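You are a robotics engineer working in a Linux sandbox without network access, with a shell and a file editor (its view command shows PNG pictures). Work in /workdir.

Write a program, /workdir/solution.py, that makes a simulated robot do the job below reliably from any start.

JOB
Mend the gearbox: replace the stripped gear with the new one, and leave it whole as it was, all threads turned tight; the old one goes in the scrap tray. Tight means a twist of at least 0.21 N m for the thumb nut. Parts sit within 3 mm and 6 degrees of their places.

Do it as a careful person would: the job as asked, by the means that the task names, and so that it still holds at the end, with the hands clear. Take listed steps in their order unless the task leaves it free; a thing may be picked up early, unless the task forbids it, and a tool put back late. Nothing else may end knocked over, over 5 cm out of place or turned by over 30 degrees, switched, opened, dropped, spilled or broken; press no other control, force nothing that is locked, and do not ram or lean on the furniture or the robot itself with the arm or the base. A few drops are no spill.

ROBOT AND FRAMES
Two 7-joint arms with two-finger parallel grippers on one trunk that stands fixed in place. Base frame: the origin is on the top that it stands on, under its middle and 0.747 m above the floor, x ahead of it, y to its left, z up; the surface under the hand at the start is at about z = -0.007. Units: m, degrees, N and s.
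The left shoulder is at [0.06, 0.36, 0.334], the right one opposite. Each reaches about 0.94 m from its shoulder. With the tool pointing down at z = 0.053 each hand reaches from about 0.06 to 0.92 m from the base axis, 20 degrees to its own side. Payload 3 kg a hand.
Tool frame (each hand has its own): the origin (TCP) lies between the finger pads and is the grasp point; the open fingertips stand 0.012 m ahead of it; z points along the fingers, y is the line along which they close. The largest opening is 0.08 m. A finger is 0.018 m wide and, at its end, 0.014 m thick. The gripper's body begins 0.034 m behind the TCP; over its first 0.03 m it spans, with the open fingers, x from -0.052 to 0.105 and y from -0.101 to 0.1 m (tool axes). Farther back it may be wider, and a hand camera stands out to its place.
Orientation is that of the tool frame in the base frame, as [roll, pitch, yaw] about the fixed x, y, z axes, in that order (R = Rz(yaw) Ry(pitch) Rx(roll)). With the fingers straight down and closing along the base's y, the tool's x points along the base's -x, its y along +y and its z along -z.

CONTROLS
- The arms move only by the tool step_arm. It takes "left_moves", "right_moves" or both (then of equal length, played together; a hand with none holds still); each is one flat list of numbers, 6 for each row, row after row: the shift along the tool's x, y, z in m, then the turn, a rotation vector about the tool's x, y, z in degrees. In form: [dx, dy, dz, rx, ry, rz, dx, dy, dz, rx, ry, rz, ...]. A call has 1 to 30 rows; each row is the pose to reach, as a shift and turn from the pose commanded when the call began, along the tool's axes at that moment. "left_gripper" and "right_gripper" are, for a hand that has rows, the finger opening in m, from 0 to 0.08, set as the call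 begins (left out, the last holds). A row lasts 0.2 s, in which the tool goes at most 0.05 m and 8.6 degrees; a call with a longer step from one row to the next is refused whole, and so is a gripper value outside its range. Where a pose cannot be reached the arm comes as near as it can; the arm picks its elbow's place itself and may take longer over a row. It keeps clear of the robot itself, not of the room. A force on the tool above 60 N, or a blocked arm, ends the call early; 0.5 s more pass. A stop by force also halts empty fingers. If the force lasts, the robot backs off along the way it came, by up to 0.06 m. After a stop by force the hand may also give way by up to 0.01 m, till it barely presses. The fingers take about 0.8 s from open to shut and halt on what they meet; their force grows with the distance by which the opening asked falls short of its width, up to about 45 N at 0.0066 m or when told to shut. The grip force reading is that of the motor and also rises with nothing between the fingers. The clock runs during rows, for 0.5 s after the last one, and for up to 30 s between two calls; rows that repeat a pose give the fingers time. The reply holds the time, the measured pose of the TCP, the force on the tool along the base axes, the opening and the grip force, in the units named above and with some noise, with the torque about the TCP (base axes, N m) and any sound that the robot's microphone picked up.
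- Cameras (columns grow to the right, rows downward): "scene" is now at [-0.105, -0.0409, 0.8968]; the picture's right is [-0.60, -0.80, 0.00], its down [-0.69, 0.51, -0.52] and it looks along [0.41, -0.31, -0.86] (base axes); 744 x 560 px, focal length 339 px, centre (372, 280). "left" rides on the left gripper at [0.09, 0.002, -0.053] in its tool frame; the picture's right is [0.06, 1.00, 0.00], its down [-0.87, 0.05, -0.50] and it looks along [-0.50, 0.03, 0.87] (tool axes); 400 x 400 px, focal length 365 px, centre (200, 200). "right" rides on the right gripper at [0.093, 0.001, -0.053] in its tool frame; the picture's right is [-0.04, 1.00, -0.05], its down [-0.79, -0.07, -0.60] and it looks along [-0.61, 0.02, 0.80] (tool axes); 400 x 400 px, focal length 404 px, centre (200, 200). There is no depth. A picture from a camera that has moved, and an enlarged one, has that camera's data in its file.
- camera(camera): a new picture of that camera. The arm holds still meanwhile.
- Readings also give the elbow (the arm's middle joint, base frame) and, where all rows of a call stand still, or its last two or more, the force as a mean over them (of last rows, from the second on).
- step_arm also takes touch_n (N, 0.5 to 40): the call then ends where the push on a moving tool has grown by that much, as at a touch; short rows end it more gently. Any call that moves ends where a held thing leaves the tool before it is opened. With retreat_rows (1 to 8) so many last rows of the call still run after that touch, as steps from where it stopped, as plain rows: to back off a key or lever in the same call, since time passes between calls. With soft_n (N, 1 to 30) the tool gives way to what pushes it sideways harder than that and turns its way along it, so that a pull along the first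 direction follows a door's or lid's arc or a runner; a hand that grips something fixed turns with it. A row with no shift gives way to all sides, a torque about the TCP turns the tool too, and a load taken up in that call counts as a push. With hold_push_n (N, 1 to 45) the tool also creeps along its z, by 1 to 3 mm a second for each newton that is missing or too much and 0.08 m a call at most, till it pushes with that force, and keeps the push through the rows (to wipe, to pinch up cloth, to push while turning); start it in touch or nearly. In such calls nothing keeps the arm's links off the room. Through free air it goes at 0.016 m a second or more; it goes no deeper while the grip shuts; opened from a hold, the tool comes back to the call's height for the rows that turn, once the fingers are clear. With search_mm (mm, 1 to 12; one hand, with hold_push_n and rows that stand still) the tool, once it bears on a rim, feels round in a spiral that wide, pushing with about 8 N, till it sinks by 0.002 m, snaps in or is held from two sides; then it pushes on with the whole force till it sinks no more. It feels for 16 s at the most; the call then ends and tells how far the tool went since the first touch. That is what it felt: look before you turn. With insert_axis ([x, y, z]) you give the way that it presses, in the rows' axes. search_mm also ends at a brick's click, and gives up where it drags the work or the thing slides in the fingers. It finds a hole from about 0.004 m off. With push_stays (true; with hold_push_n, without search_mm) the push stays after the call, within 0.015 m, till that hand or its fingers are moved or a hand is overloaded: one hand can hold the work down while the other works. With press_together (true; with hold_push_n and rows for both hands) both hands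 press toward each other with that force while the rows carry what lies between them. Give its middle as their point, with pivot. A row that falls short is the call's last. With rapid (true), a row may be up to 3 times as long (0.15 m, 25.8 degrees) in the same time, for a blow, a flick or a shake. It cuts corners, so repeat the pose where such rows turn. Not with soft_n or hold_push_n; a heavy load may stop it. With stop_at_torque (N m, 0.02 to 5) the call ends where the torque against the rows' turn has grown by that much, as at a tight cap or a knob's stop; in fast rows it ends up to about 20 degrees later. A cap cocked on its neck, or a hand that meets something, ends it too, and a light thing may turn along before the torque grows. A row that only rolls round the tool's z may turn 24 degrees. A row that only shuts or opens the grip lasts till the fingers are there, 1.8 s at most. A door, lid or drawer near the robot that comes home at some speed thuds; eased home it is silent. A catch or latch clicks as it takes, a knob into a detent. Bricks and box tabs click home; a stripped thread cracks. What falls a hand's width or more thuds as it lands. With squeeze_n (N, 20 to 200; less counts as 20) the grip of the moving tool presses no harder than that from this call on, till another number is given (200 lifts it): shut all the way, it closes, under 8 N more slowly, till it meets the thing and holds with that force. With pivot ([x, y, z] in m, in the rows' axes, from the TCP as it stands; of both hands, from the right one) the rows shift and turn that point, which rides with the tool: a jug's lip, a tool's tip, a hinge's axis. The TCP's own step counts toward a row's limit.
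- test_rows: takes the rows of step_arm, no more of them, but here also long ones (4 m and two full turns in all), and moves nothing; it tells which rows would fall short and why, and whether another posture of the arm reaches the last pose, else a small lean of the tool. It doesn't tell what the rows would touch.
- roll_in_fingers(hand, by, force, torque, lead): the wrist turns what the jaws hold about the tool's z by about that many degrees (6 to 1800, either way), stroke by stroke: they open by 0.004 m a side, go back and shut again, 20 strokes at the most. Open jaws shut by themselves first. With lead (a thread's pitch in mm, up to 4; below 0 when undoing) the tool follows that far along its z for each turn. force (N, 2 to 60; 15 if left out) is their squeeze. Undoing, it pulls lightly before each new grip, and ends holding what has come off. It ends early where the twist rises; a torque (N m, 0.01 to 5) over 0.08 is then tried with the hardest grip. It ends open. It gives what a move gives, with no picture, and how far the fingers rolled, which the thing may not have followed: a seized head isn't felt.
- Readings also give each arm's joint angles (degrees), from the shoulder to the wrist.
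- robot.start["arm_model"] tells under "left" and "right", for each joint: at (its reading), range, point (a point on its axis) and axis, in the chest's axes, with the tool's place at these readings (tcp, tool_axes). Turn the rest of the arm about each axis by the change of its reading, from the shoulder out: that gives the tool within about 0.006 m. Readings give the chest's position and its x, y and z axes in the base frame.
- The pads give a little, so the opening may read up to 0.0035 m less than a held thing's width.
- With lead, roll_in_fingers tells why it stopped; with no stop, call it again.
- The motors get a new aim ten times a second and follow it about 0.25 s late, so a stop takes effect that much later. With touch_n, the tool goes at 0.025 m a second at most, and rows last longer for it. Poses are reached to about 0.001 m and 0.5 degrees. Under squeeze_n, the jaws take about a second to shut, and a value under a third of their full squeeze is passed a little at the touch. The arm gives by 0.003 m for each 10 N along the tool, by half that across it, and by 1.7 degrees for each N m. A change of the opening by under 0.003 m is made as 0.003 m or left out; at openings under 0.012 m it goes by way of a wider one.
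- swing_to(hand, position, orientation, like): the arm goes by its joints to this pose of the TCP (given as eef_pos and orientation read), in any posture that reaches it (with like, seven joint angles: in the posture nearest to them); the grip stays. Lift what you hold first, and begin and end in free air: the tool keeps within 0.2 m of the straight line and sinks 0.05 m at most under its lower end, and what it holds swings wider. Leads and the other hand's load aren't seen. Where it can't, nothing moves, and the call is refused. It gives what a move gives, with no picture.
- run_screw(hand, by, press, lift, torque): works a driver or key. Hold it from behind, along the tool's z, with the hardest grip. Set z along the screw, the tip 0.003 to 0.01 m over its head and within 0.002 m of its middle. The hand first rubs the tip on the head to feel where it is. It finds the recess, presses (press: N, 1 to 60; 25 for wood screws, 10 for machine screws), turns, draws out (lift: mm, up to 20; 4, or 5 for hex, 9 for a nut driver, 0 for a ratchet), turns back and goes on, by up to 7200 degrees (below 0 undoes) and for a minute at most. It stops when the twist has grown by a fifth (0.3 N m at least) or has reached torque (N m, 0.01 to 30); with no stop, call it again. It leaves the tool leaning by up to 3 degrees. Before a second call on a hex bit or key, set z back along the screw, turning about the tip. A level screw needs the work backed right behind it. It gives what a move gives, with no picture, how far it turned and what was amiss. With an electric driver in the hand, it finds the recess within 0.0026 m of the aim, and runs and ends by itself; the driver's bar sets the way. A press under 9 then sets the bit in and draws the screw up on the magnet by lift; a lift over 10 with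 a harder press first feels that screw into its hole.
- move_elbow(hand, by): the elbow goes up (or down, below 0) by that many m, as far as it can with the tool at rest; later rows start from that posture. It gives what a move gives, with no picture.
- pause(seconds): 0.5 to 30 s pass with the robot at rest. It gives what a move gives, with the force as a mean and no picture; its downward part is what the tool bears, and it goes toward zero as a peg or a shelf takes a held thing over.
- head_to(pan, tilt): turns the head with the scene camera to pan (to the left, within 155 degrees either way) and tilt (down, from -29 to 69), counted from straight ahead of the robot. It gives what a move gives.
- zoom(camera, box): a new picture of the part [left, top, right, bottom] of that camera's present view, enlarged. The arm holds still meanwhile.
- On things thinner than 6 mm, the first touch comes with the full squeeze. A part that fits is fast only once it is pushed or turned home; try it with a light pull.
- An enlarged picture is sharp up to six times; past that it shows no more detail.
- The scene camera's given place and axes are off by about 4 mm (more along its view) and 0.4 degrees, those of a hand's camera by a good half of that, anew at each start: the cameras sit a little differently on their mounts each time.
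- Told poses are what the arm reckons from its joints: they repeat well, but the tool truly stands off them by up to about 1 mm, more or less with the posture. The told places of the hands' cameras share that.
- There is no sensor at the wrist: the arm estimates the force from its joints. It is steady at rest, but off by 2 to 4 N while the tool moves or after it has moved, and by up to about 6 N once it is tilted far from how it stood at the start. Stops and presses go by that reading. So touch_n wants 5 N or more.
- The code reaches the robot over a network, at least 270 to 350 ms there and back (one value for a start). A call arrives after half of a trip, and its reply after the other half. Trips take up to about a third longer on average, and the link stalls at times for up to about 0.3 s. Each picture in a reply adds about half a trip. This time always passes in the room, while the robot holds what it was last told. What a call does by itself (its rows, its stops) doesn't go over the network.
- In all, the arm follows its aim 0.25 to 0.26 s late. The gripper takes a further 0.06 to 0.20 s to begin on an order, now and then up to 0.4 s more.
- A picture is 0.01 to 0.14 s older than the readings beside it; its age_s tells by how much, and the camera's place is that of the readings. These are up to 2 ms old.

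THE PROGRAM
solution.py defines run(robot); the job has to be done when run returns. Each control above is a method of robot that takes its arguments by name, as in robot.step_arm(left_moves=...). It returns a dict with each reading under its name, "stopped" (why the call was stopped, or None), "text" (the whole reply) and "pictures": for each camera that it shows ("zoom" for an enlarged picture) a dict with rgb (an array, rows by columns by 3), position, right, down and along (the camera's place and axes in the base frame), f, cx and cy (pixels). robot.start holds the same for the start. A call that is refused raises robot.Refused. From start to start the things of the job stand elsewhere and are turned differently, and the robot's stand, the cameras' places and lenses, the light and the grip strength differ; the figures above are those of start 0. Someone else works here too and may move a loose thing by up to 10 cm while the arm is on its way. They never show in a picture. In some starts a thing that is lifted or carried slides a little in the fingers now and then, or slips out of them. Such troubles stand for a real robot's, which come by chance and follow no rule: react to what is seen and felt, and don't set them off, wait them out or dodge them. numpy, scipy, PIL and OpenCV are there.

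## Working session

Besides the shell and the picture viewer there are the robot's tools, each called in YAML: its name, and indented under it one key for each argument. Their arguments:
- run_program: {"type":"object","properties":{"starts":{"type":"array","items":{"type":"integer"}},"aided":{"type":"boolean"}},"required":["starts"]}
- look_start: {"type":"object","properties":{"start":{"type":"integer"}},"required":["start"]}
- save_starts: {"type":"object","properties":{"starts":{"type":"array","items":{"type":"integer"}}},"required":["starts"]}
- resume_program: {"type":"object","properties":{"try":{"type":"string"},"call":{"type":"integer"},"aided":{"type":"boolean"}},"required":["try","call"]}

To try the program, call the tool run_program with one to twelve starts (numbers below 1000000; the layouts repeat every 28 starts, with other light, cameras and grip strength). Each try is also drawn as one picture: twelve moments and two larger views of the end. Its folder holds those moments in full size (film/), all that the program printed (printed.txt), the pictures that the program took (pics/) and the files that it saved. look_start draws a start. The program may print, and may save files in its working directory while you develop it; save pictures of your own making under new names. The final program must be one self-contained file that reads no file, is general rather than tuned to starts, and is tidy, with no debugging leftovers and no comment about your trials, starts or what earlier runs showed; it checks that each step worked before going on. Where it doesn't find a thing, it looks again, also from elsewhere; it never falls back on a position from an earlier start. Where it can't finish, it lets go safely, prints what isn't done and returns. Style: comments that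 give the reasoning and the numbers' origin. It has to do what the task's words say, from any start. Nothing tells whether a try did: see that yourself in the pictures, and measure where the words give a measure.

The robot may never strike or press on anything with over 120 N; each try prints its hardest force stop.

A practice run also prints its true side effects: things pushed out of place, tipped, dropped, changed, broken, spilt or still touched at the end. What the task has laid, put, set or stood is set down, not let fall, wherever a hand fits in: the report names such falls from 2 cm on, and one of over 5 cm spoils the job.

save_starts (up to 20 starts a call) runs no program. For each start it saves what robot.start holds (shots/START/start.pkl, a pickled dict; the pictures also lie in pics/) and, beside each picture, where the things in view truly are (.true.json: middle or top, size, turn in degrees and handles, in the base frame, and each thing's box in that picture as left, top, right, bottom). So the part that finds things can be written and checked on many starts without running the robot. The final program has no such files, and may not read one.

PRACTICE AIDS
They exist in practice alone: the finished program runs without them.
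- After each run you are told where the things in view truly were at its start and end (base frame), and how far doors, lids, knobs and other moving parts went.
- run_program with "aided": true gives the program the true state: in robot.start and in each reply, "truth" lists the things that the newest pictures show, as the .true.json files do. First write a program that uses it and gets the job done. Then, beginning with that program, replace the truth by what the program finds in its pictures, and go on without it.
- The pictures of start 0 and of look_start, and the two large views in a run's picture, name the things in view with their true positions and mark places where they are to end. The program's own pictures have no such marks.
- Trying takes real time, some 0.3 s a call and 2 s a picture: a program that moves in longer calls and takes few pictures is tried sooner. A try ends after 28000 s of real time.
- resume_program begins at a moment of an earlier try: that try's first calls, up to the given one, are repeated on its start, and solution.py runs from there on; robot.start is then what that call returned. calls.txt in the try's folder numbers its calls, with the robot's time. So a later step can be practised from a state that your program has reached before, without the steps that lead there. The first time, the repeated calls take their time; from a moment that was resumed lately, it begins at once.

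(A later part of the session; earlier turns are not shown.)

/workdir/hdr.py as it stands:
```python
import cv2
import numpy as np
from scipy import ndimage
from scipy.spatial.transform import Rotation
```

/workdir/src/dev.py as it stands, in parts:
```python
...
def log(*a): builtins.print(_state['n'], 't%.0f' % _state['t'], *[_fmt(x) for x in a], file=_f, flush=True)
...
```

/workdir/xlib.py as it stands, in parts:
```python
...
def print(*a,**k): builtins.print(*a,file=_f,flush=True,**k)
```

run_program:
  starts: [11,39,24,5,16,9]
  aided: true

```text
start 11: the program crashed; ended at 0 s after 0 calls; force stops 0; side effects: none; picture: runs/010_start11/film.png
truly, at the start (base frame, m): gearbox housing middle [0.418, -0.32, 0.043], turned -96.0 degrees; step gear middle [0.419, -0.306, 0.048], turned -96.0 degrees; new gear middle [0.422, -0.649, 0.009], turned 94.0 degrees; gear bridge middle [0.418, -0.32, 0.069], turned -96.0 degrees; thumb nut middle [0.425, -0.25, 0.082], turned -96.0 degrees; thumb nut middle [0.411, -0.391, 0.085], turned -76.0 degrees; stripped gear middle [0.416, -0.34, 0.052], turned -96.0 degrees; scrap tray top [0.315, -0.654, 0.003], turned 16.0 degrees; gearbox leaflet middle [0.644, -0.461, 0.134], turned -84.0 degrees; scrap tray middle [0.315, -0.654, 0.013], turned 16.0 degrees; wheel motor middle [0.345, 0.183, 0.025], turned -86.0 degrees
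truly, at the end (base frame, m): gearbox housing middle [0.418, -0.32, 0.043], turned -96.0 degrees; step gear middle [0.419, -0.306, 0.048], turned -96.0 degrees; new gear middle [0.422, -0.649, 0.009], turned 94.0 degrees; gear bridge middle [0.418, -0.32, 0.069], turned -96.0 degrees; thumb nut middle [0.425, -0.25, 0.082], turned -96.0 degrees; thumb nut middle [0.411, -0.391, 0.085], turned -76.0 degrees; stripped gear middle [0.416, -0.34, 0.052], turned -96.0 degrees; scrap tray top [0.315, -0.654, 0.003], turned 16.0 degrees; gearbox leaflet middle [0.644, -0.461, 0.134], turned -84.0 degrees; scrap tray middle [0.315, -0.654, 0.013], turned 16.0 degrees; wheel motor middle [0.345, 0.183, 0.025], turned -86.0 degrees
Traceback (most recent call last):
  File "solution.py", line 213, in run
    travel(L,at(L.shoulder[:2]+0.42*unit(50),0.45),0); travel(A,at(A.shoulder[:2]+0.42*unit(-10),0.45),0)
    ~~~~~~^^^^^^^^^^^^^^^^^^^^^^^^^^^^^^^^^^^^^^^^^^^
  File "solution.py", line 211, in travel
    a.follow([x for i in range(3) for x in a.arc(w[i],w[i+1])],grip)
    ~~~~~~~~^^^^^^^^^^^^^^^^^^^^^^^^^^^^^^^^^^^^^^^^^^^^^^^^^^^^^^^^
  File "solution.py", line 159, in follow
    stopped = self.play([(p, self.axes(p, roll, lean)) for p, roll, lean in stances], grip)
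                             ~~~~~~~~~^^^^^^^^^^^^^^^
  File "solution.py", line 77, in axes
    return turn("ZYZY", [self.azimuth(p), -lean, roll, 180])
  File "solution.py", line 27, in turn
    return Rotation.from_euler(axis, angle, degrees=True).as_matrix()
           ~~~~~~~~~~~~~~~~~~~^^^^^^^^^^^^^^^^^^^^^^^^^^^
  File "scipy/spatial/transform/_rotation.pyx", line 1413, in scipy.spatial.transform._rotation.Rotation.from_euler
ValueError: Expected axis specification to be a non-empty string of upto 3 characters, got ZYZY

start 39: the program crashed; ended at 0 s after 0 calls; force stops 0; side effects: none; picture: runs/010_start39/film.png
truly, at the start (base frame, m): gearbox housing middle [0.418, -0.32, 0.043], turned -96.0 degrees; step gear middle [0.419, -0.306, 0.048], turned -96.0 degrees; new gear middle [0.422, -0.649, 0.009], turned 94.0 degrees; gear bridge middle [0.418, -0.32, 0.069], turned -96.0 degrees; thumb nut middle [0.425, -0.25, 0.082], turned -96.0 degrees; thumb nut middle [0.411, -0.391, 0.085], turned -76.0 degrees; stripped gear middle [0.416, -0.34, 0.052], turned -96.0 degrees; scrap tray top [0.315, -0.654, 0.003], turned 16.0 degrees; motor pinion middle [0.422, -0.276, 0.038], turned to -0.0 degrees (shut 0.0, open 360.0); gearbox leaflet middle [0.644, -0.461, 0.134], turned -84.0 degrees; scrap tray middle [0.315, -0.654, 0.013], turned 16.0 degrees; wheel motor middle [0.345, 0.183, 0.025], turned -86.0 degrees
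truly, at the end (base frame, m): gearbox housing middle [0.418, -0.32, 0.043], turned -96.0 degrees; step gear middle [0.419, -0.306, 0.048], turned -96.0 degrees; new gear middle [0.422, -0.649, 0.009], turned 94.0 degrees; gear bridge middle [0.418, -0.32, 0.069], turned -96.0 degrees; thumb nut middle [0.425, -0.25, 0.082], turned -96.0 degrees; thumb nut middle [0.411, -0.391, 0.085], turned -76.0 degrees; stripped gear middle [0.416, -0.34, 0.052], turned -96.0 degrees; scrap tray top [0.315, -0.654, 0.003], turned 16.0 degrees; motor pinion middle [0.422, -0.276, 0.038], turned to -0.0 degrees (shut 0.0, open 360.0); gearbox leaflet middle [0.644, -0.461, 0.134], turned -84.0 degrees; scrap tray middle [0.315, -0.654, 0.013], turned 16.0 degrees; wheel motor middle [0.345, 0.183, 0.025], turned -86.0 degrees
truly, parts that move: motor pinion turns from 0 (shut) to 360 (open) degrees: -0 at the start, -0 to -0 on the way, -0 at the end
Traceback (most recent call last):
  File "solution.py", line 213, in run
    travel(L,at(L.shoulder[:2]+0.42*unit(50),0.45),0); travel(A,at(A.shoulder[:2]+0.42*unit(-10),0.45),0)
    ~~~~~~^^^^^^^^^^^^^^^^^^^^^^^^^^^^^^^^^^^^^^^^^^^
  File "solution.py", line 211, in travel
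    a.follow([x for i in range(3) for x in a.arc(w[i],w[i+1])],grip)
    ~~~~~~~~^^^^^^^^^^^^^^^^^^^^^^^^^^^^^^^^^^^^^^^^^^^^^^^^^^^^^^^^
  File "solution.py", line 159, in follow
    stopped = self.play([(p, self.axes(p, roll, lean)) for p, roll, lean in stances], grip)
                             ~~~~~~~~~^^^^^^^^^^^^^^^
  File "solution.py", line 77, in axes
    return turn("ZYZY", [self.azimuth(p), -lean, roll, 180])
  File "solution.py", line 27, in turn
    return Rotation.from_euler(axis, angle, degrees=True).as_matrix()
           ~~~~~~~~~~~~~~~~~~~^^^^^^^^^^^^^^^^^^^^^^^^^^^
  File "scipy/spatial/transform/_rotation.pyx", line 1413, in scipy.spatial.transform._rotation.Rotation.from_euler
ValueError: Expected axis specification to be a non-empty string of upto 3 characters, got ZYZY

start 24: the program crashed; ended at 0 s after 0 calls; force stops 0; side effects: none; picture: runs/010_start24/film.png
truly, at the start (base frame, m): gearbox housing middle [0.314, 0.251, 0.037], turned -56.0 degrees; step gear middle [0.306, 0.263, 0.042], turned -56.0 degrees; new gear middle [0.311, -0.114, 0.001], turned -122.0 degrees; gear bridge middle [0.314, 0.251, 0.065], turned -56.0 degrees; thumb nut middle [0.273, 0.314, 0.079], turned -56.0 degrees; thumb nut middle [0.356, 0.188, 0.08], turned -120.0 degrees; stripped gear middle [0.326, 0.233, 0.047], turned -56.0 degrees; scrap tray top [0.496, -0.021, -0.006], turned -67.0 degrees; gearbox leaflet middle [0.516, 0.266, 0.117], turned -82.0 degrees; scrap tray middle [0.496, -0.021, 0.004], turned -67.0 degrees; control board middle [0.266, 0.661, 0.0], turned -109.0 degrees
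truly, at the end (base frame, m): gearbox housing middle [0.314, 0.251, 0.037], turned -56.0 degrees; step gear middle [0.306, 0.263, 0.042], turned -56.0 degrees; new gear middle [0.311, -0.114, 0.001], turned -122.0 degrees; gear bridge middle [0.314, 0.251, 0.065], turned -56.0 degrees; thumb nut middle [0.273, 0.314, 0.079], turned -56.0 degrees; thumb nut middle [0.356, 0.188, 0.08], turned -120.0 degrees; stripped gear middle [0.326, 0.233, 0.047], turned -56.0 degrees; scrap tray top [0.496, -0.021, -0.006], turned -67.0 degrees; gearbox leaflet middle [0.516, 0.266, 0.117], turned -82.0 degrees; scrap tray middle [0.496, -0.021, 0.004], turned -67.0 degrees; control board middle [0.266, 0.661, 0.0], turned -109.0 degrees
Traceback (most recent call last):
  File "solution.py", line 213, in run
    travel(L,at(L.shoulder[:2]+0.42*unit(50),0.45),0); travel(A,at(A.shoulder[:2]+0.42*unit(-10),0.45),0)
    ~~~~~~^^^^^^^^^^^^^^^^^^^^^^^^^^^^^^^^^^^^^^^^^^^
  File "solution.py", line 211, in travel
    a.follow([x for i in range(3) for x in a.arc(w[i],w[i+1])],grip)
    ~~~~~~~~^^^^^^^^^^^^^^^^^^^^^^^^^^^^^^^^^^^^^^^^^^^^^^^^^^^^^^^^
  File "solution.py", line 159, in follow
    stopped = self.play([(p, self.axes(p, roll, lean)) for p, roll, lean in stances], grip)
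                             ~~~~~~~~~^^^^^^^^^^^^^^^
  File "solution.py", line 77, in axes
    return turn("ZYZY", [self.azimuth(p), -lean, roll, 180])
  File "solution.py", line 27, in turn
    return Rotation.from_euler(axis, angle, degrees=True).as_matrix()
           ~~~~~~~~~~~~~~~~~~~^^^^^^^^^^^^^^^^^^^^^^^^^^^
  File "scipy/spatial/transform/_rotation.pyx", line 1413, in scipy.spatial.transform._rotation.Rotation.from_euler
ValueError: Expected axis specification to be a non-empty string of upto 3 characters, got ZYZY

start 5: the program crashed; ended at 0 s after 0 calls; force stops 0; side effects: none; picture: runs/010_start5/film.png
truly, at the start (base frame, m): gearbox housing middle [0.377, -0.363, 0.041], turned -94.0 degrees; step gear middle [0.378, -0.348, 0.047], turned -94.0 degrees; gear bridge middle [0.377, -0.363, 0.07], turned -94.0 degrees; thumb nut middle [0.383, -0.285, 0.085], turned -94.0 degrees; thumb nut middle [0.371, -0.442, 0.086], turned -86.0 degrees; stripped gear middle [0.375, -0.385, 0.052], turned -94.0 degrees; scrap tray top [0.423, -0.655, -0.003], turned 161.0 degrees; scrap tray middle [0.423, -0.655, 0.007], turned 161.0 degrees; motor pinion middle [0.38, -0.314, 0.035], turned to 0.0 degrees (shut 0.0, open 360.0); gearbox leaflet middle [0.647, -0.418, 0.133], turned -84.0 degrees; wheel motor middle [0.304, 0.222, 0.018], turned -85.0 degrees
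truly, at the end (base frame, m): gearbox housing middle [0.377, -0.363, 0.041], turned -94.0 degrees; step gear middle [0.378, -0.348, 0.047], turned -94.0 degrees; gear bridge middle [0.377, -0.363, 0.07], turned -94.0 degrees; thumb nut middle [0.383, -0.285, 0.085], turned -94.0 degrees; thumb nut middle [0.371, -0.442, 0.086], turned -86.0 degrees; stripped gear middle [0.375, -0.385, 0.052], turned -94.0 degrees; scrap tray top [0.423, -0.655, -0.003], turned 161.0 degrees; scrap tray middle [0.423, -0.655, 0.007], turned 161.0 degrees; motor pinion middle [0.38, -0.314, 0.035], turned to 0.0 degrees (shut 0.0, open 360.0); gearbox leaflet middle [0.647, -0.418, 0.133], turned -84.0 degrees; wheel motor middle [0.304, 0.222, 0.018], turned -85.0 degrees
truly, parts that move: motor pinion turns from 0 (shut) to 360 (open) degrees: 0 at the start, 0 to 0 on the way, 0 at the end
Traceback (most recent call last):
  File "solution.py", line 213, in run
    travel(L,at(L.shoulder[:2]+0.42*unit(50),0.45),0); travel(A,at(A.shoulder[:2]+0.42*unit(-10),0.45),0)
    ~~~~~~^^^^^^^^^^^^^^^^^^^^^^^^^^^^^^^^^^^^^^^^^^^
  File "solution.py", line 211, in travel
    a.follow([x for i in range(3) for x in a.arc(w[i],w[i+1])],grip)
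    ~~~~~~~~^^^^^^^^^^^^^^^^^^^^^^^^^^^^^^^^^^^^^^^^^^^^^^^^^^^^^^^^
  File "solution.py", line 159, in follow
    stopped = self.play([(p, self.axes(p, roll, lean)) for p, roll, lean in stances], grip)
                             ~~~~~~~~~^^^^^^^^^^^^^^^
  File "solution.py", line 77, in axes
    return turn("ZYZY", [self.azimuth(p), -lean, roll, 180])
  File "solution.py", line 27, in turn
    return Rotation.from_euler(axis, angle, degrees=True).as_matrix()
           ~~~~~~~~~~~~~~~~~~~^^^^^^^^^^^^^^^^^^^^^^^^^^^
  File "scipy/spatial/transform/_rotation.pyx", line 1413, in scipy.spatial.transform._rotation.Rotation.from_euler
ValueError: Expected axis specification to be a non-empty string of upto 3 characters, got ZYZY

start 16: the program crashed; ended at 0 s after 0 calls; force stops 0; side effects: none; picture: runs/010_start16/film.png
truly, at the start (base frame, m): gearbox housing middle [0.38, -0.318, 0.04], turned -63.0 degrees; step gear middle [0.373, -0.305, 0.045], turned -63.0 degrees; new gear middle [0.451, -0.562, 0.005], turned 11.0 degrees; gear bridge middle [0.38, -0.318, 0.067], turned -63.0 degrees; thumb nut middle [0.346, -0.253, 0.08], turned -63.0 degrees; thumb nut middle [0.413, -0.383, 0.081], turned -157.0 degrees; stripped gear middle [0.389, -0.336, 0.049], turned -63.0 degrees; scrap tray top [0.46, -0.697, -0.001], turned -77.0 degrees; scrap tray middle [0.46, -0.697, 0.009], turned -77.0 degrees; gearbox leaflet middle [0.59, -0.3, 0.133], turned -84.0 degrees
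truly, at the end (base frame, m): gearbox housing middle [0.38, -0.318, 0.04], turned -63.0 degrees; step gear middle [0.373, -0.305, 0.045], turned -63.0 degrees; new gear middle [0.451, -0.562, 0.005], turned 11.0 degrees; gear bridge middle [0.38, -0.318, 0.067], turned -63.0 degrees; thumb nut middle [0.346, -0.253, 0.08], turned -63.0 degrees; thumb nut middle [0.413, -0.383, 0.081], turned -157.0 degrees; stripped gear middle [0.389, -0.336, 0.049], turned -63.0 degrees; scrap tray top [0.46, -0.697, -0.001], turned -77.0 degrees; scrap tray middle [0.46, -0.697, 0.009], turned -77.0 degrees; gearbox leaflet middle [0.59, -0.3, 0.133], turned -84.0 degrees
Traceback (most recent call last):
  File "solution.py", line 213, in run
    travel(L,at(L.shoulder[:2]+0.42*unit(50),0.45),0); travel(A,at(A.shoulder[:2]+0.42*unit(-10),0.45),0)
    ~~~~~~^^^^^^^^^^^^^^^^^^^^^^^^^^^^^^^^^^^^^^^^^^^
  File "solution.py", line 211, in travel
    a.follow([x for i in range(3) for x in a.arc(w[i],w[i+1])],grip)
    ~~~~~~~~^^^^^^^^^^^^^^^^^^^^^^^^^^^^^^^^^^^^^^^^^^^^^^^^^^^^^^^^
  File "solution.py", line 159, in follow
    stopped = self.play([(p, self.axes(p, roll, lean)) for p, roll, lean in stances], grip)
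                             ~~~~~~~~~^^^^^^^^^^^^^^^
  File "solution.py", line 77, in axes
    return turn("ZYZY", [self.azimuth(p), -lean, roll, 180])
  File "solution.py", line 27, in turn
    return Rotation.from_euler(axis, angle, degrees=True).as_matrix()
           ~~~~~~~~~~~~~~~~~~~^^^^^^^^^^^^^^^^^^^^^^^^^^^
  File "scipy/spatial/transform/_rotation.pyx", line 1413, in scipy.spatial.transform._rotation.Rotation.from_euler
ValueError: Expected axis specification to be a non-empty string of upto 3 characters, got ZYZY

start 9: the program crashed; ended at 0 s after 0 calls; force stops 0; side effects: none; picture: runs/010_start9/film.png
truly, at the start (base frame, m): gearbox housing middle [0.45, -0.339, 0.041], turned -104.0 degrees; step gear middle [0.454, -0.324, 0.046], turned -104.0 degrees; new gear middle [0.327, -0.538, 0.004], turned 104.0 degrees; gear bridge middle [0.45, -0.339, 0.069], turned -104.0 degrees; thumb nut middle [0.469, -0.264, 0.084], turned 173.0 degrees; thumb nut middle [0.432, -0.414, 0.084], turned -176.0 degrees; stripped gear middle [0.445, -0.36, 0.051], turned -104.0 degrees; scrap tray top [0.503, -0.549, -0.003], turned -79.0 degrees; gearbox leaflet middle [0.63, -0.18, 0.126], turned -80.0 degrees; motor pinion middle [0.462, -0.292, 0.035], turned to 0.0 degrees (shut 0.0, open 360.0); scrap tray middle [0.503, -0.549, 0.007], turned -79.0 degrees; control board middle [0.274, 0.25, 0.003], turned -62.0 degrees
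truly, at the end (base frame, m): gearbox housing middle [0.45, -0.339, 0.041], turned -104.0 degrees; step gear middle [0.454, -0.324, 0.046], turned -104.0 degrees; new gear middle [0.327, -0.538, 0.004], turned 104.0 degrees; gear bridge middle [0.45, -0.339, 0.069], turned -104.0 degrees; thumb nut middle [0.469, -0.264, 0.084], turned 173.0 degrees; thumb nut middle [0.432, -0.414, 0.084], turned -176.0 degrees; stripped gear middle [0.445, -0.36, 0.051], turned -104.0 degrees; scrap tray top [0.503, -0.549, -0.003], turned -79.0 degrees; gearbox leaflet middle [0.63, -0.18, 0.126], turned -80.0 degrees; motor pinion middle [0.462, -0.292, 0.035], turned to 0.0 degrees (shut 0.0, open 360.0); scrap tray middle [0.503, -0.549, 0.007], turned -79.0 degrees; control board middle [0.274, 0.25, 0.003], turned -62.0 degrees
truly, parts that move: motor pinion turns from 0 (shut) to 360 (open) degrees: 0 at the start, 0 to 0 on the way, 0 at the end
Traceback (most recent call last):
  File "solution.py", line 213, in run
    travel(L,at(L.shoulder[:2]+0.42*unit(50),0.45),0); travel(A,at(A.shoulder[:2]+0.42*unit(-10),0.45),0)
    ~~~~~~^^^^^^^^^^^^^^^^^^^^^^^^^^^^^^^^^^^^^^^^^^^
  File "solution.py", line 211, in travel
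    a.follow([x for i in range(3) for x in a.arc(w[i],w[i+1])],grip)
    ~~~~~~~~^^^^^^^^^^^^^^^^^^^^^^^^^^^^^^^^^^^^^^^^^^^^^^^^^^^^^^^^
  File "solution.py", line 159, in follow
    stopped = self.play([(p, self.axes(p, roll, lean)) for p, roll, lean in stances], grip)
                             ~~~~~~~~~^^^^^^^^^^^^^^^
  File "solution.py", line 77, in axes
    return turn("ZYZY", [self.azimuth(p), -lean, roll, 180])
  File "solution.py", line 27, in turn
    return Rotation.from_euler(axis, angle, degrees=True).as_matrix()
           ~~~~~~~~~~~~~~~~~~~^^^^^^^^^^^^^^^^^^^^^^^^^^^
  File "scipy/spatial/transform/_rotation.pyx", line 1413, in scipy.spatial.transform._rotation.Rotation.from_euler
ValueError: Expected axis specification to be a non-empty string of upto 3 characters, got ZYZY
```

```bash
cd /workdir; cat runs/009_start11/log.txt | cut -c1-190 | sed 's/T(housing.*//'
```

```text
cat: runs/009_start11/log.txt: No such file or directory
```

```bash
cd /workdir; sed -i 's/return turn("ZYZY", \[self.azimuth(p), -lean, roll, 180\])/return turn("z", self.azimuth(p)) @ turn("YZY", [-lean, roll, 180])/' src/motion.py
cat > fake.py <<'E'
import pickle,json,numpy as np,sys,runpy,os
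from scipy.spatial.transform import Rotation as Rot
class Fake:
    class Refused(Exception): pass
    def __init__(s,n):
        s.start=pickle.load(open(f'/workdir/shots/{n}/start.pkl','rb'))
        s.start['truth']=json.load(open(f'/workdir/shots/{n}/pics/000_scene.true.json'))['things']
        s.d=dict(s.start); s.d['pictures']={}; s.n=0
    def step_arm(s,**k):
        for h in('left','right'):
            if h+'_moves' in k:
                rows=np.reshape(k[h+'_moves'],(-1,6)); assert len(rows)<=30
                pr=np.zeros(6)
                for r in rows:
                    d=np.linalg.norm(r[:3]-pr[:3]); rv=(Rot.from_rotvec(pr[3:],degrees=True).inv()*Rot.from_rotvec(r[3:],degrees=True)).as_rotvec(degrees=True)
                    assert d<=0.05,d
                    assert np.linalg.norm(rv)<=(24 if d<1e-5 and np.linalg.norm(rv[:2])<1e-3 else 8.6),(rv,d)
                    pr=r
                R=Rot.from_euler('xyz',s.d[h+'_orientation'],degrees=True)
                s.d[h+'_eef_pos']=list(s.d[h+'_eef_pos']+R.apply(pr[:3])); s.d[h+'_orientation']=list((R*Rot.from_rotvec(pr[3:],degrees=True)).as_euler('xyz',degrees=True))
                s.d['t']+=0.2*len(rows)+0.9
                if h+'_gripper' in k: s.d[h+'_opening']=k[h+'_gripper']
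        return dict(s.d)
    def __getattr__(s,n): return lambda **k: dict(s.d)
if __name__=='__main__':
    os.makedirs('/tmp/fk',exist_ok=True); os.chdir('/tmp/fk')
    for n in sys.argv[1:]:
        f=Fake(int(n)); runpy.run_path('/workdir/solution.py')['run'](f); print(n,'ok',f.d['t'])
E
cat > tail.py <<'E'
_run0=run
def run(robot):
    import traceback
    try: _run0(robot)
    except Exception:
        log(traceback.format_exc()); builtins.print('CRASH')
E
cat hdr.py src/motion.py src/dev.py e5.py > solution.py; python3 fake.py 11 24; head -3 /tmp/fk/log.txt; cat tail.py >> solution.py
```

```text
11 ok 806.0999999999968
24 ok 845.5999999999967
0 t0 [-99.0,189.0] [-189.0,99.0] 0.3266 0.3928 0.2070 0.0880
6 t11 k 0.9895 z0 -0.0100 -56.6
20 t45 break [0.2730,0.3140,0.0850] F [0.0000,-0.3000,-0.1000] Mz 0.0100 o 0.0000 0.0000 T(nut [0.273,0.314,0.079] y-56.0 t0) T(housing [0.314,0.251,0.037] y-56.0 t0)
```

run_program:
  starts: [11,24,5,16,9]
  aided: true

```text
start 11: the program ran to its end; ended at 151 s after 55 calls; force stops 0; side effects: none; picture: runs/011_start11/film.png
truly, at the start (base frame, m): gearbox housing middle [0.418, -0.32, 0.043], turned -96.0 degrees; step gear middle [0.419, -0.306, 0.048], turned -96.0 degrees; new gear middle [0.422, -0.649, 0.009], turned 94.0 degrees; gear bridge middle [0.418, -0.32, 0.069], turned -96.0 degrees; thumb nut middle [0.425, -0.25, 0.082], turned -96.0 degrees; thumb nut middle [0.411, -0.391, 0.085], turned -76.0 degrees; stripped gear middle [0.416, -0.34, 0.052], turned -96.0 degrees; scrap tray top [0.315, -0.654, 0.003], turned 16.0 degrees; gearbox leaflet middle [0.644, -0.461, 0.134], turned -84.0 degrees; scrap tray middle [0.315, -0.654, 0.013], turned 16.0 degrees;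 wheel motor middle [0.345, 0.183, 0.025], turned -86.0 degrees
truly, at the end (base frame, m): gearbox housing middle [0.418, -0.321, 0.043], turned -96.0 degrees; new gear middle [0.422, -0.649, 0.009], turned 94.0 degrees; gear bridge middle [0.418, -0.32, 0.069], turned -96.0 degrees; thumb nut middle [0.353, -0.113, 0.007], turned -20.0 degrees; stripped gear middle [0.416, -0.34, 0.052], turned -96.0 degrees; scrap tray top [0.315, -0.654, 0.003], turned 16.0 degrees; control board middle [0.245, 0.094, 0.01], turned -84.0 degrees; wheel motor middle [0.345, 0.183, 0.025], turned -86.0 degrees; motor clip middle [0.231, 0.172, 0.012], turned -49.0 degrees
truly, parts that move: motor pinion turns from 0 (shut) to 360 (open) degrees: -0 at the start, -0 to -0 on the way, 0 at the end
CRASH

start 24: the program ran to its end; ended at 24 s after 8 calls; force stops 0; side effects: none; picture: runs/011_start24/film.png
truly, at the start (base frame, m): gearbox housing middle [0.314, 0.251, 0.037], turned -56.0 degrees; step gear middle [0.306, 0.263, 0.042], turned -56.0 degrees; new gear middle [0.311, -0.114, 0.001], turned -122.0 degrees; gear bridge middle [0.314, 0.251, 0.065], turned -56.0 degrees; thumb nut middle [0.273, 0.314, 0.079], turned -56.0 degrees; thumb nut middle [0.356, 0.188, 0.08], turned -120.0 degrees; stripped gear middle [0.326, 0.233, 0.047], turned -56.0 degrees; scrap tray top [0.496, -0.021, -0.006], turned -67.0 degrees; gearbox leaflet middle [0.516, 0.266, 0.117], turned -82.0 degrees; scrap tray middle [0.496, -0.021, 0.004], turned -67.0 degrees; control board middle [0.266, 0.661, 0.0], turned -109.0 degrees
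truly, at the end (base frame, m): gearbox housing middle [0.314, 0.251, 0.037], turned -56.0 degrees; step gear middle [0.306, 0.263, 0.042], turned -56.0 degrees; new gear middle [0.311, -0.114, 0.001], turned -122.0 degrees; gear bridge middle [0.314, 0.251, 0.065], turned -56.0 degrees; thumb nut middle [0.273, 0.314, 0.079], turned -56.0 degrees; thumb nut middle [0.356, 0.188, 0.08], turned -120.0 degrees; stripped gear middle [0.326, 0.233, 0.047], turned -56.0 degrees; scrap tray top [0.496, -0.021, -0.006], turned -67.0 degrees; motor pinion middle [0.288, 0.29, 0.031], turned to 0.0 degrees (shut 0.0, open 360.0); gearbox leaflet middle [0.516, 0.266, 0.117], turned -82.0 degrees; wheel motor middle [0.296, 0.769, 0.016], turned -87.0 degrees
truly, parts that move: motor pinion turns from 0 (shut) to 360 (open) degrees: 0 at the start, 0 to 0 on the way, 0 at the end
CRASH

start 5: the program ran to its end; ended at 895 s after 361 calls; force stops 0; side effects: none; picture: runs/011_start5/film.png
truly, at the start (base frame, m): gearbox housing middle [0.377, -0.363, 0.041], turned -94.0 degrees; step gear middle [0.378, -0.348, 0.047], turned -94.0 degrees; gear bridge middle [0.377, -0.363, 0.07], turned -94.0 degrees; thumb nut middle [0.383, -0.285, 0.085], turned -94.0 degrees; thumb nut middle [0.371, -0.442, 0.086], turned -86.0 degrees; stripped gear middle [0.375, -0.385, 0.052], turned -94.0 degrees; scrap tray top [0.423, -0.655, -0.003], turned 161.0 degrees; scrap tray middle [0.423, -0.655, 0.007], turned 161.0 degrees; motor pinion middle [0.38, -0.314, 0.035], turned to 0.0 degrees (shut 0.0, open 360.0); gearbox leaflet middle [0.647, -0.418, 0.133], turned -84.0 degrees; wheel motor middle [0.304, 0.222, 0.018], turned -85.0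 degrees
truly, at the end (base frame, m): gearbox housing middle [0.378, -0.365, 0.041], turned -95.0 degrees; step gear middle [0.38, -0.35, 0.047], turned -94.0 degrees; new gear middle [0.377, -0.387, 0.052], turned -180.0 degrees; gear bridge middle [0.379, -0.365, 0.07], turned -95.0 degrees; thumb nut middle [0.385, -0.287, 0.085], turned -122.0 degrees; thumb nut middle [0.445, -0.451, 0.007], turned -156.0 degrees; stripped gear middle [0.423, -0.655, 0.008], turned -173.0 degrees; scrap tray top [0.423, -0.655, -0.003], turned 161.0 degrees; motor pinion middle [0.382, -0.316, 0.035], turned to 0.0 degrees (shut 0.0, open 360.0); gearbox leaflet middle [0.647, -0.418, 0.133], turned -84.0 degrees; scrap tray middle [0.423, -0.655, 0.007], turned 161.0 degrees
truly, parts that move: motor pinion turns from 0 (shut) to 360 (open) degrees: 0 at the start, 0 to 0 on the way, 0 at the end

start 16: the program ran to its end; ended at 168 s after 61 calls; force stops 0; side effects: none; picture: runs/011_start16/film.png
truly, at the start (base frame, m): gearbox housing middle [0.38, -0.318, 0.04], turned -63.0 degrees; step gear middle [0.373, -0.305, 0.045], turned -63.0 degrees; new gear middle [0.451, -0.562, 0.005], turned 11.0 degrees; gear bridge middle [0.38, -0.318, 0.067], turned -63.0 degrees; thumb nut middle [0.346, -0.253, 0.08], turned -63.0 degrees; thumb nut middle [0.413, -0.383, 0.081], turned -157.0 degrees; stripped gear middle [0.389, -0.336, 0.049], turned -63.0 degrees; scrap tray top [0.46, -0.697, -0.001], turned -77.0 degrees; scrap tray middle [0.46, -0.697, 0.009], turned -77.0 degrees; gearbox leaflet middle [0.59, -0.3, 0.133], turned -84.0 degrees
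truly, at the end (base frame, m): gearbox housing middle [0.38, -0.318, 0.04], turned -62.0 degrees; new gear middle [0.451, -0.562, 0.005], turned 11.0 degrees; thumb nut middle [0.323, -0.106, 0.002], turned -169.0 degrees; scrap tray top [0.46, -0.697, -0.001], turned -77.0 degrees; control board middle [0.24, 0.059, 0.005], turned -121.0 degrees; wheel motor middle [0.313, 0.191, 0.02], turned -85.0 degrees; motor clip middle [0.175, 0.176, 0.007], turned -49.0 degrees; gearbox leaflet middle [0.59, -0.3, 0.133], turned -84.0 degrees
truly, parts that move: motor pinion turns from 0 (shut) to 360 (open) degrees: -0 at the start, -0 to -0 on the way, 0 at the end
CRASH

start 9: the program ran to its end; ended at 138 s after 53 calls; force stops 0; side effects: none; picture: runs/011_start9/film.png
truly, at the start (base frame, m): gearbox housing middle [0.45, -0.339, 0.041], turned -104.0 degrees; step gear middle [0.454, -0.324, 0.046], turned -104.0 degrees; new gear middle [0.327, -0.538, 0.004], turned 104.0 degrees; gear bridge middle [0.45, -0.339, 0.069], turned -104.0 degrees; thumb nut middle [0.469, -0.264, 0.084], turned 173.0 degrees; thumb nut middle [0.432, -0.414, 0.084], turned -176.0 degrees; stripped gear middle [0.445, -0.36, 0.051], turned -104.0 degrees; scrap tray top [0.503, -0.549, -0.003], turned -79.0 degrees; gearbox leaflet middle [0.63, -0.18, 0.126], turned -80.0 degrees; motor pinion middle [0.462, -0.292, 0.035], turned to 0.0 degrees (shut 0.0, open 360.0); scrap tray middle [0.503, -0.549, 0.007], turned -79.0 degrees; control board middle [0.274, 0.25, 0.003], turned -62.0 degrees
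truly, at the end (base frame, m): gearbox housing middle [0.45, -0.339, 0.041], turned -104.0 degrees; step gear middle [0.454, -0.324, 0.046], turned -104.0 degrees; new gear middle [0.327, -0.538, 0.004], turned 104.0 degrees; gear bridge middle [0.45, -0.339, 0.069], turned -104.0 degrees; thumb nut middle [0.432, -0.19, 0.001], turned -76.0 degrees; thumb nut middle [0.432, -0.414, 0.084], turned -176.0 degrees; stripped gear middle [0.445, -0.36, 0.051], turned -104.0 degrees; scrap tray top [0.503, -0.549, -0.003], turned -79.0 degrees; gearbox leaflet middle [0.63, -0.18, 0.126], turned -80.0 degrees; scrap tray middle [0.503, -0.549, 0.007], turned -79.0 degrees; wheel motor middle [0.263, 0.693, 0.019], turned 97.0 degrees; junior robot leaflet middle [0.539, 0.566, 0.126], turned -83.0 degrees
truly, parts that move: motor pinion turns from 0 (shut) to 360 (open) degrees: 0 at the start, 0 to 0 on the way, 0 at the end
CRASH
```

```bash
cd /workdir; ls -d runs/*; cat $(ls -d runs/*start11|tail -1)/log.txt | cut -c1-190 | sed 's/T(housing.*//'
```

```text
runs/003_start1
runs/004_start1
runs/005_start11
runs/006_start11
runs/007_start11
runs/008_start11
runs/008_start19
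runs/008_start26
runs/010_start11
runs/010_start16
runs/010_start24
runs/010_start39
runs/010_start5
runs/010_start9
runs/011_start11
runs/011_start16
runs/011_start24
runs/011_start5
runs/011_start9
0 t0 [-99.0,189.0] [-189.0,99.0] 0.3267 0.3928 0.2070 0.0880
7 t17 k 0.9316 z0 -0.0010 -95.7
20 t51 break [0.4249,-0.2494,0.0919] F [-5.1,3.9,8.1] Mz 0.1700 o 0.0250 67.1 T(nut [0.425,-0.25,0.082] y-66.0 t0) 
42 t118 10 T(nut [0.425,-0.25,0.088] y77.0 t0)
44 t124 11 T(nut [0.426,-0.25,0.089] y-103.0 t0)
46 t130 12 T(nut [0.425,-0.25,0.09] y77.0 t0)
48 t137 13 T(nut [0.425,-0.25,0.09] y-103.0 t0)
50 t143 14 T(nut [0.426,-0.25,0.091] y77.0 t0)
50 t143 widths [0.0250,0.0265,0.0250,0.0250,0.0250,0.0250,0.0250,0.0250,0.0250,0.0250,0.0250,0.0250,0.0250,0.0250,0.0250]
52 t145 lift [0.4257,-0.2498,0.1050] F [-1.6000,2.0,0.1000] Mz 0.1000 o 0.0250 67.2 T(nut [0.426,-0.25,0.097] y77.0 t0) 
55 t151 Traceback (most recent call last):
  File "solution.py", line 315, in run
    try: _run0(robot)
         ~~~~~^^^^^^^
  File "solution.py", line 252, in run
    setdown(spots[i],z0+0.0165,180,D+0.014,'nut')
    ~~~~~~~^^^^^^^^^^^^^^^^^^^^^^^^^^^^^^^^^^^^^^
  File "solution.py", line 230, in setdown
    p=at(xy,z+0.012); travel(A,p,A.roll_for(p,heading),over=z0+0.135)
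                      ~~~~~~^^^^^^^^^^^^^^^^^^^^^^^^^^^^^^^^^^^^^^^^^
  File "solution.py", line 211, in travel
    a.follow([x for i in range(3) for x in a.arc(w[i],w[i+1])],grip)
    ~~~~~~~~^^^^^^^^^^^^^^^^^^^^^^^^^^^^^^^^^^^^^^^^^^^^^^^^^^^^^^^^
  File "solution.py", line 163, in follow
    raise Trouble(f"the {self.side} arm did not get to its place ({stopped})")
<run_path>.Trouble: the right arm did not get to its place (stopped in row 16 (right hand): the held thing left the tool; the commanded pose is now the measured one)
```

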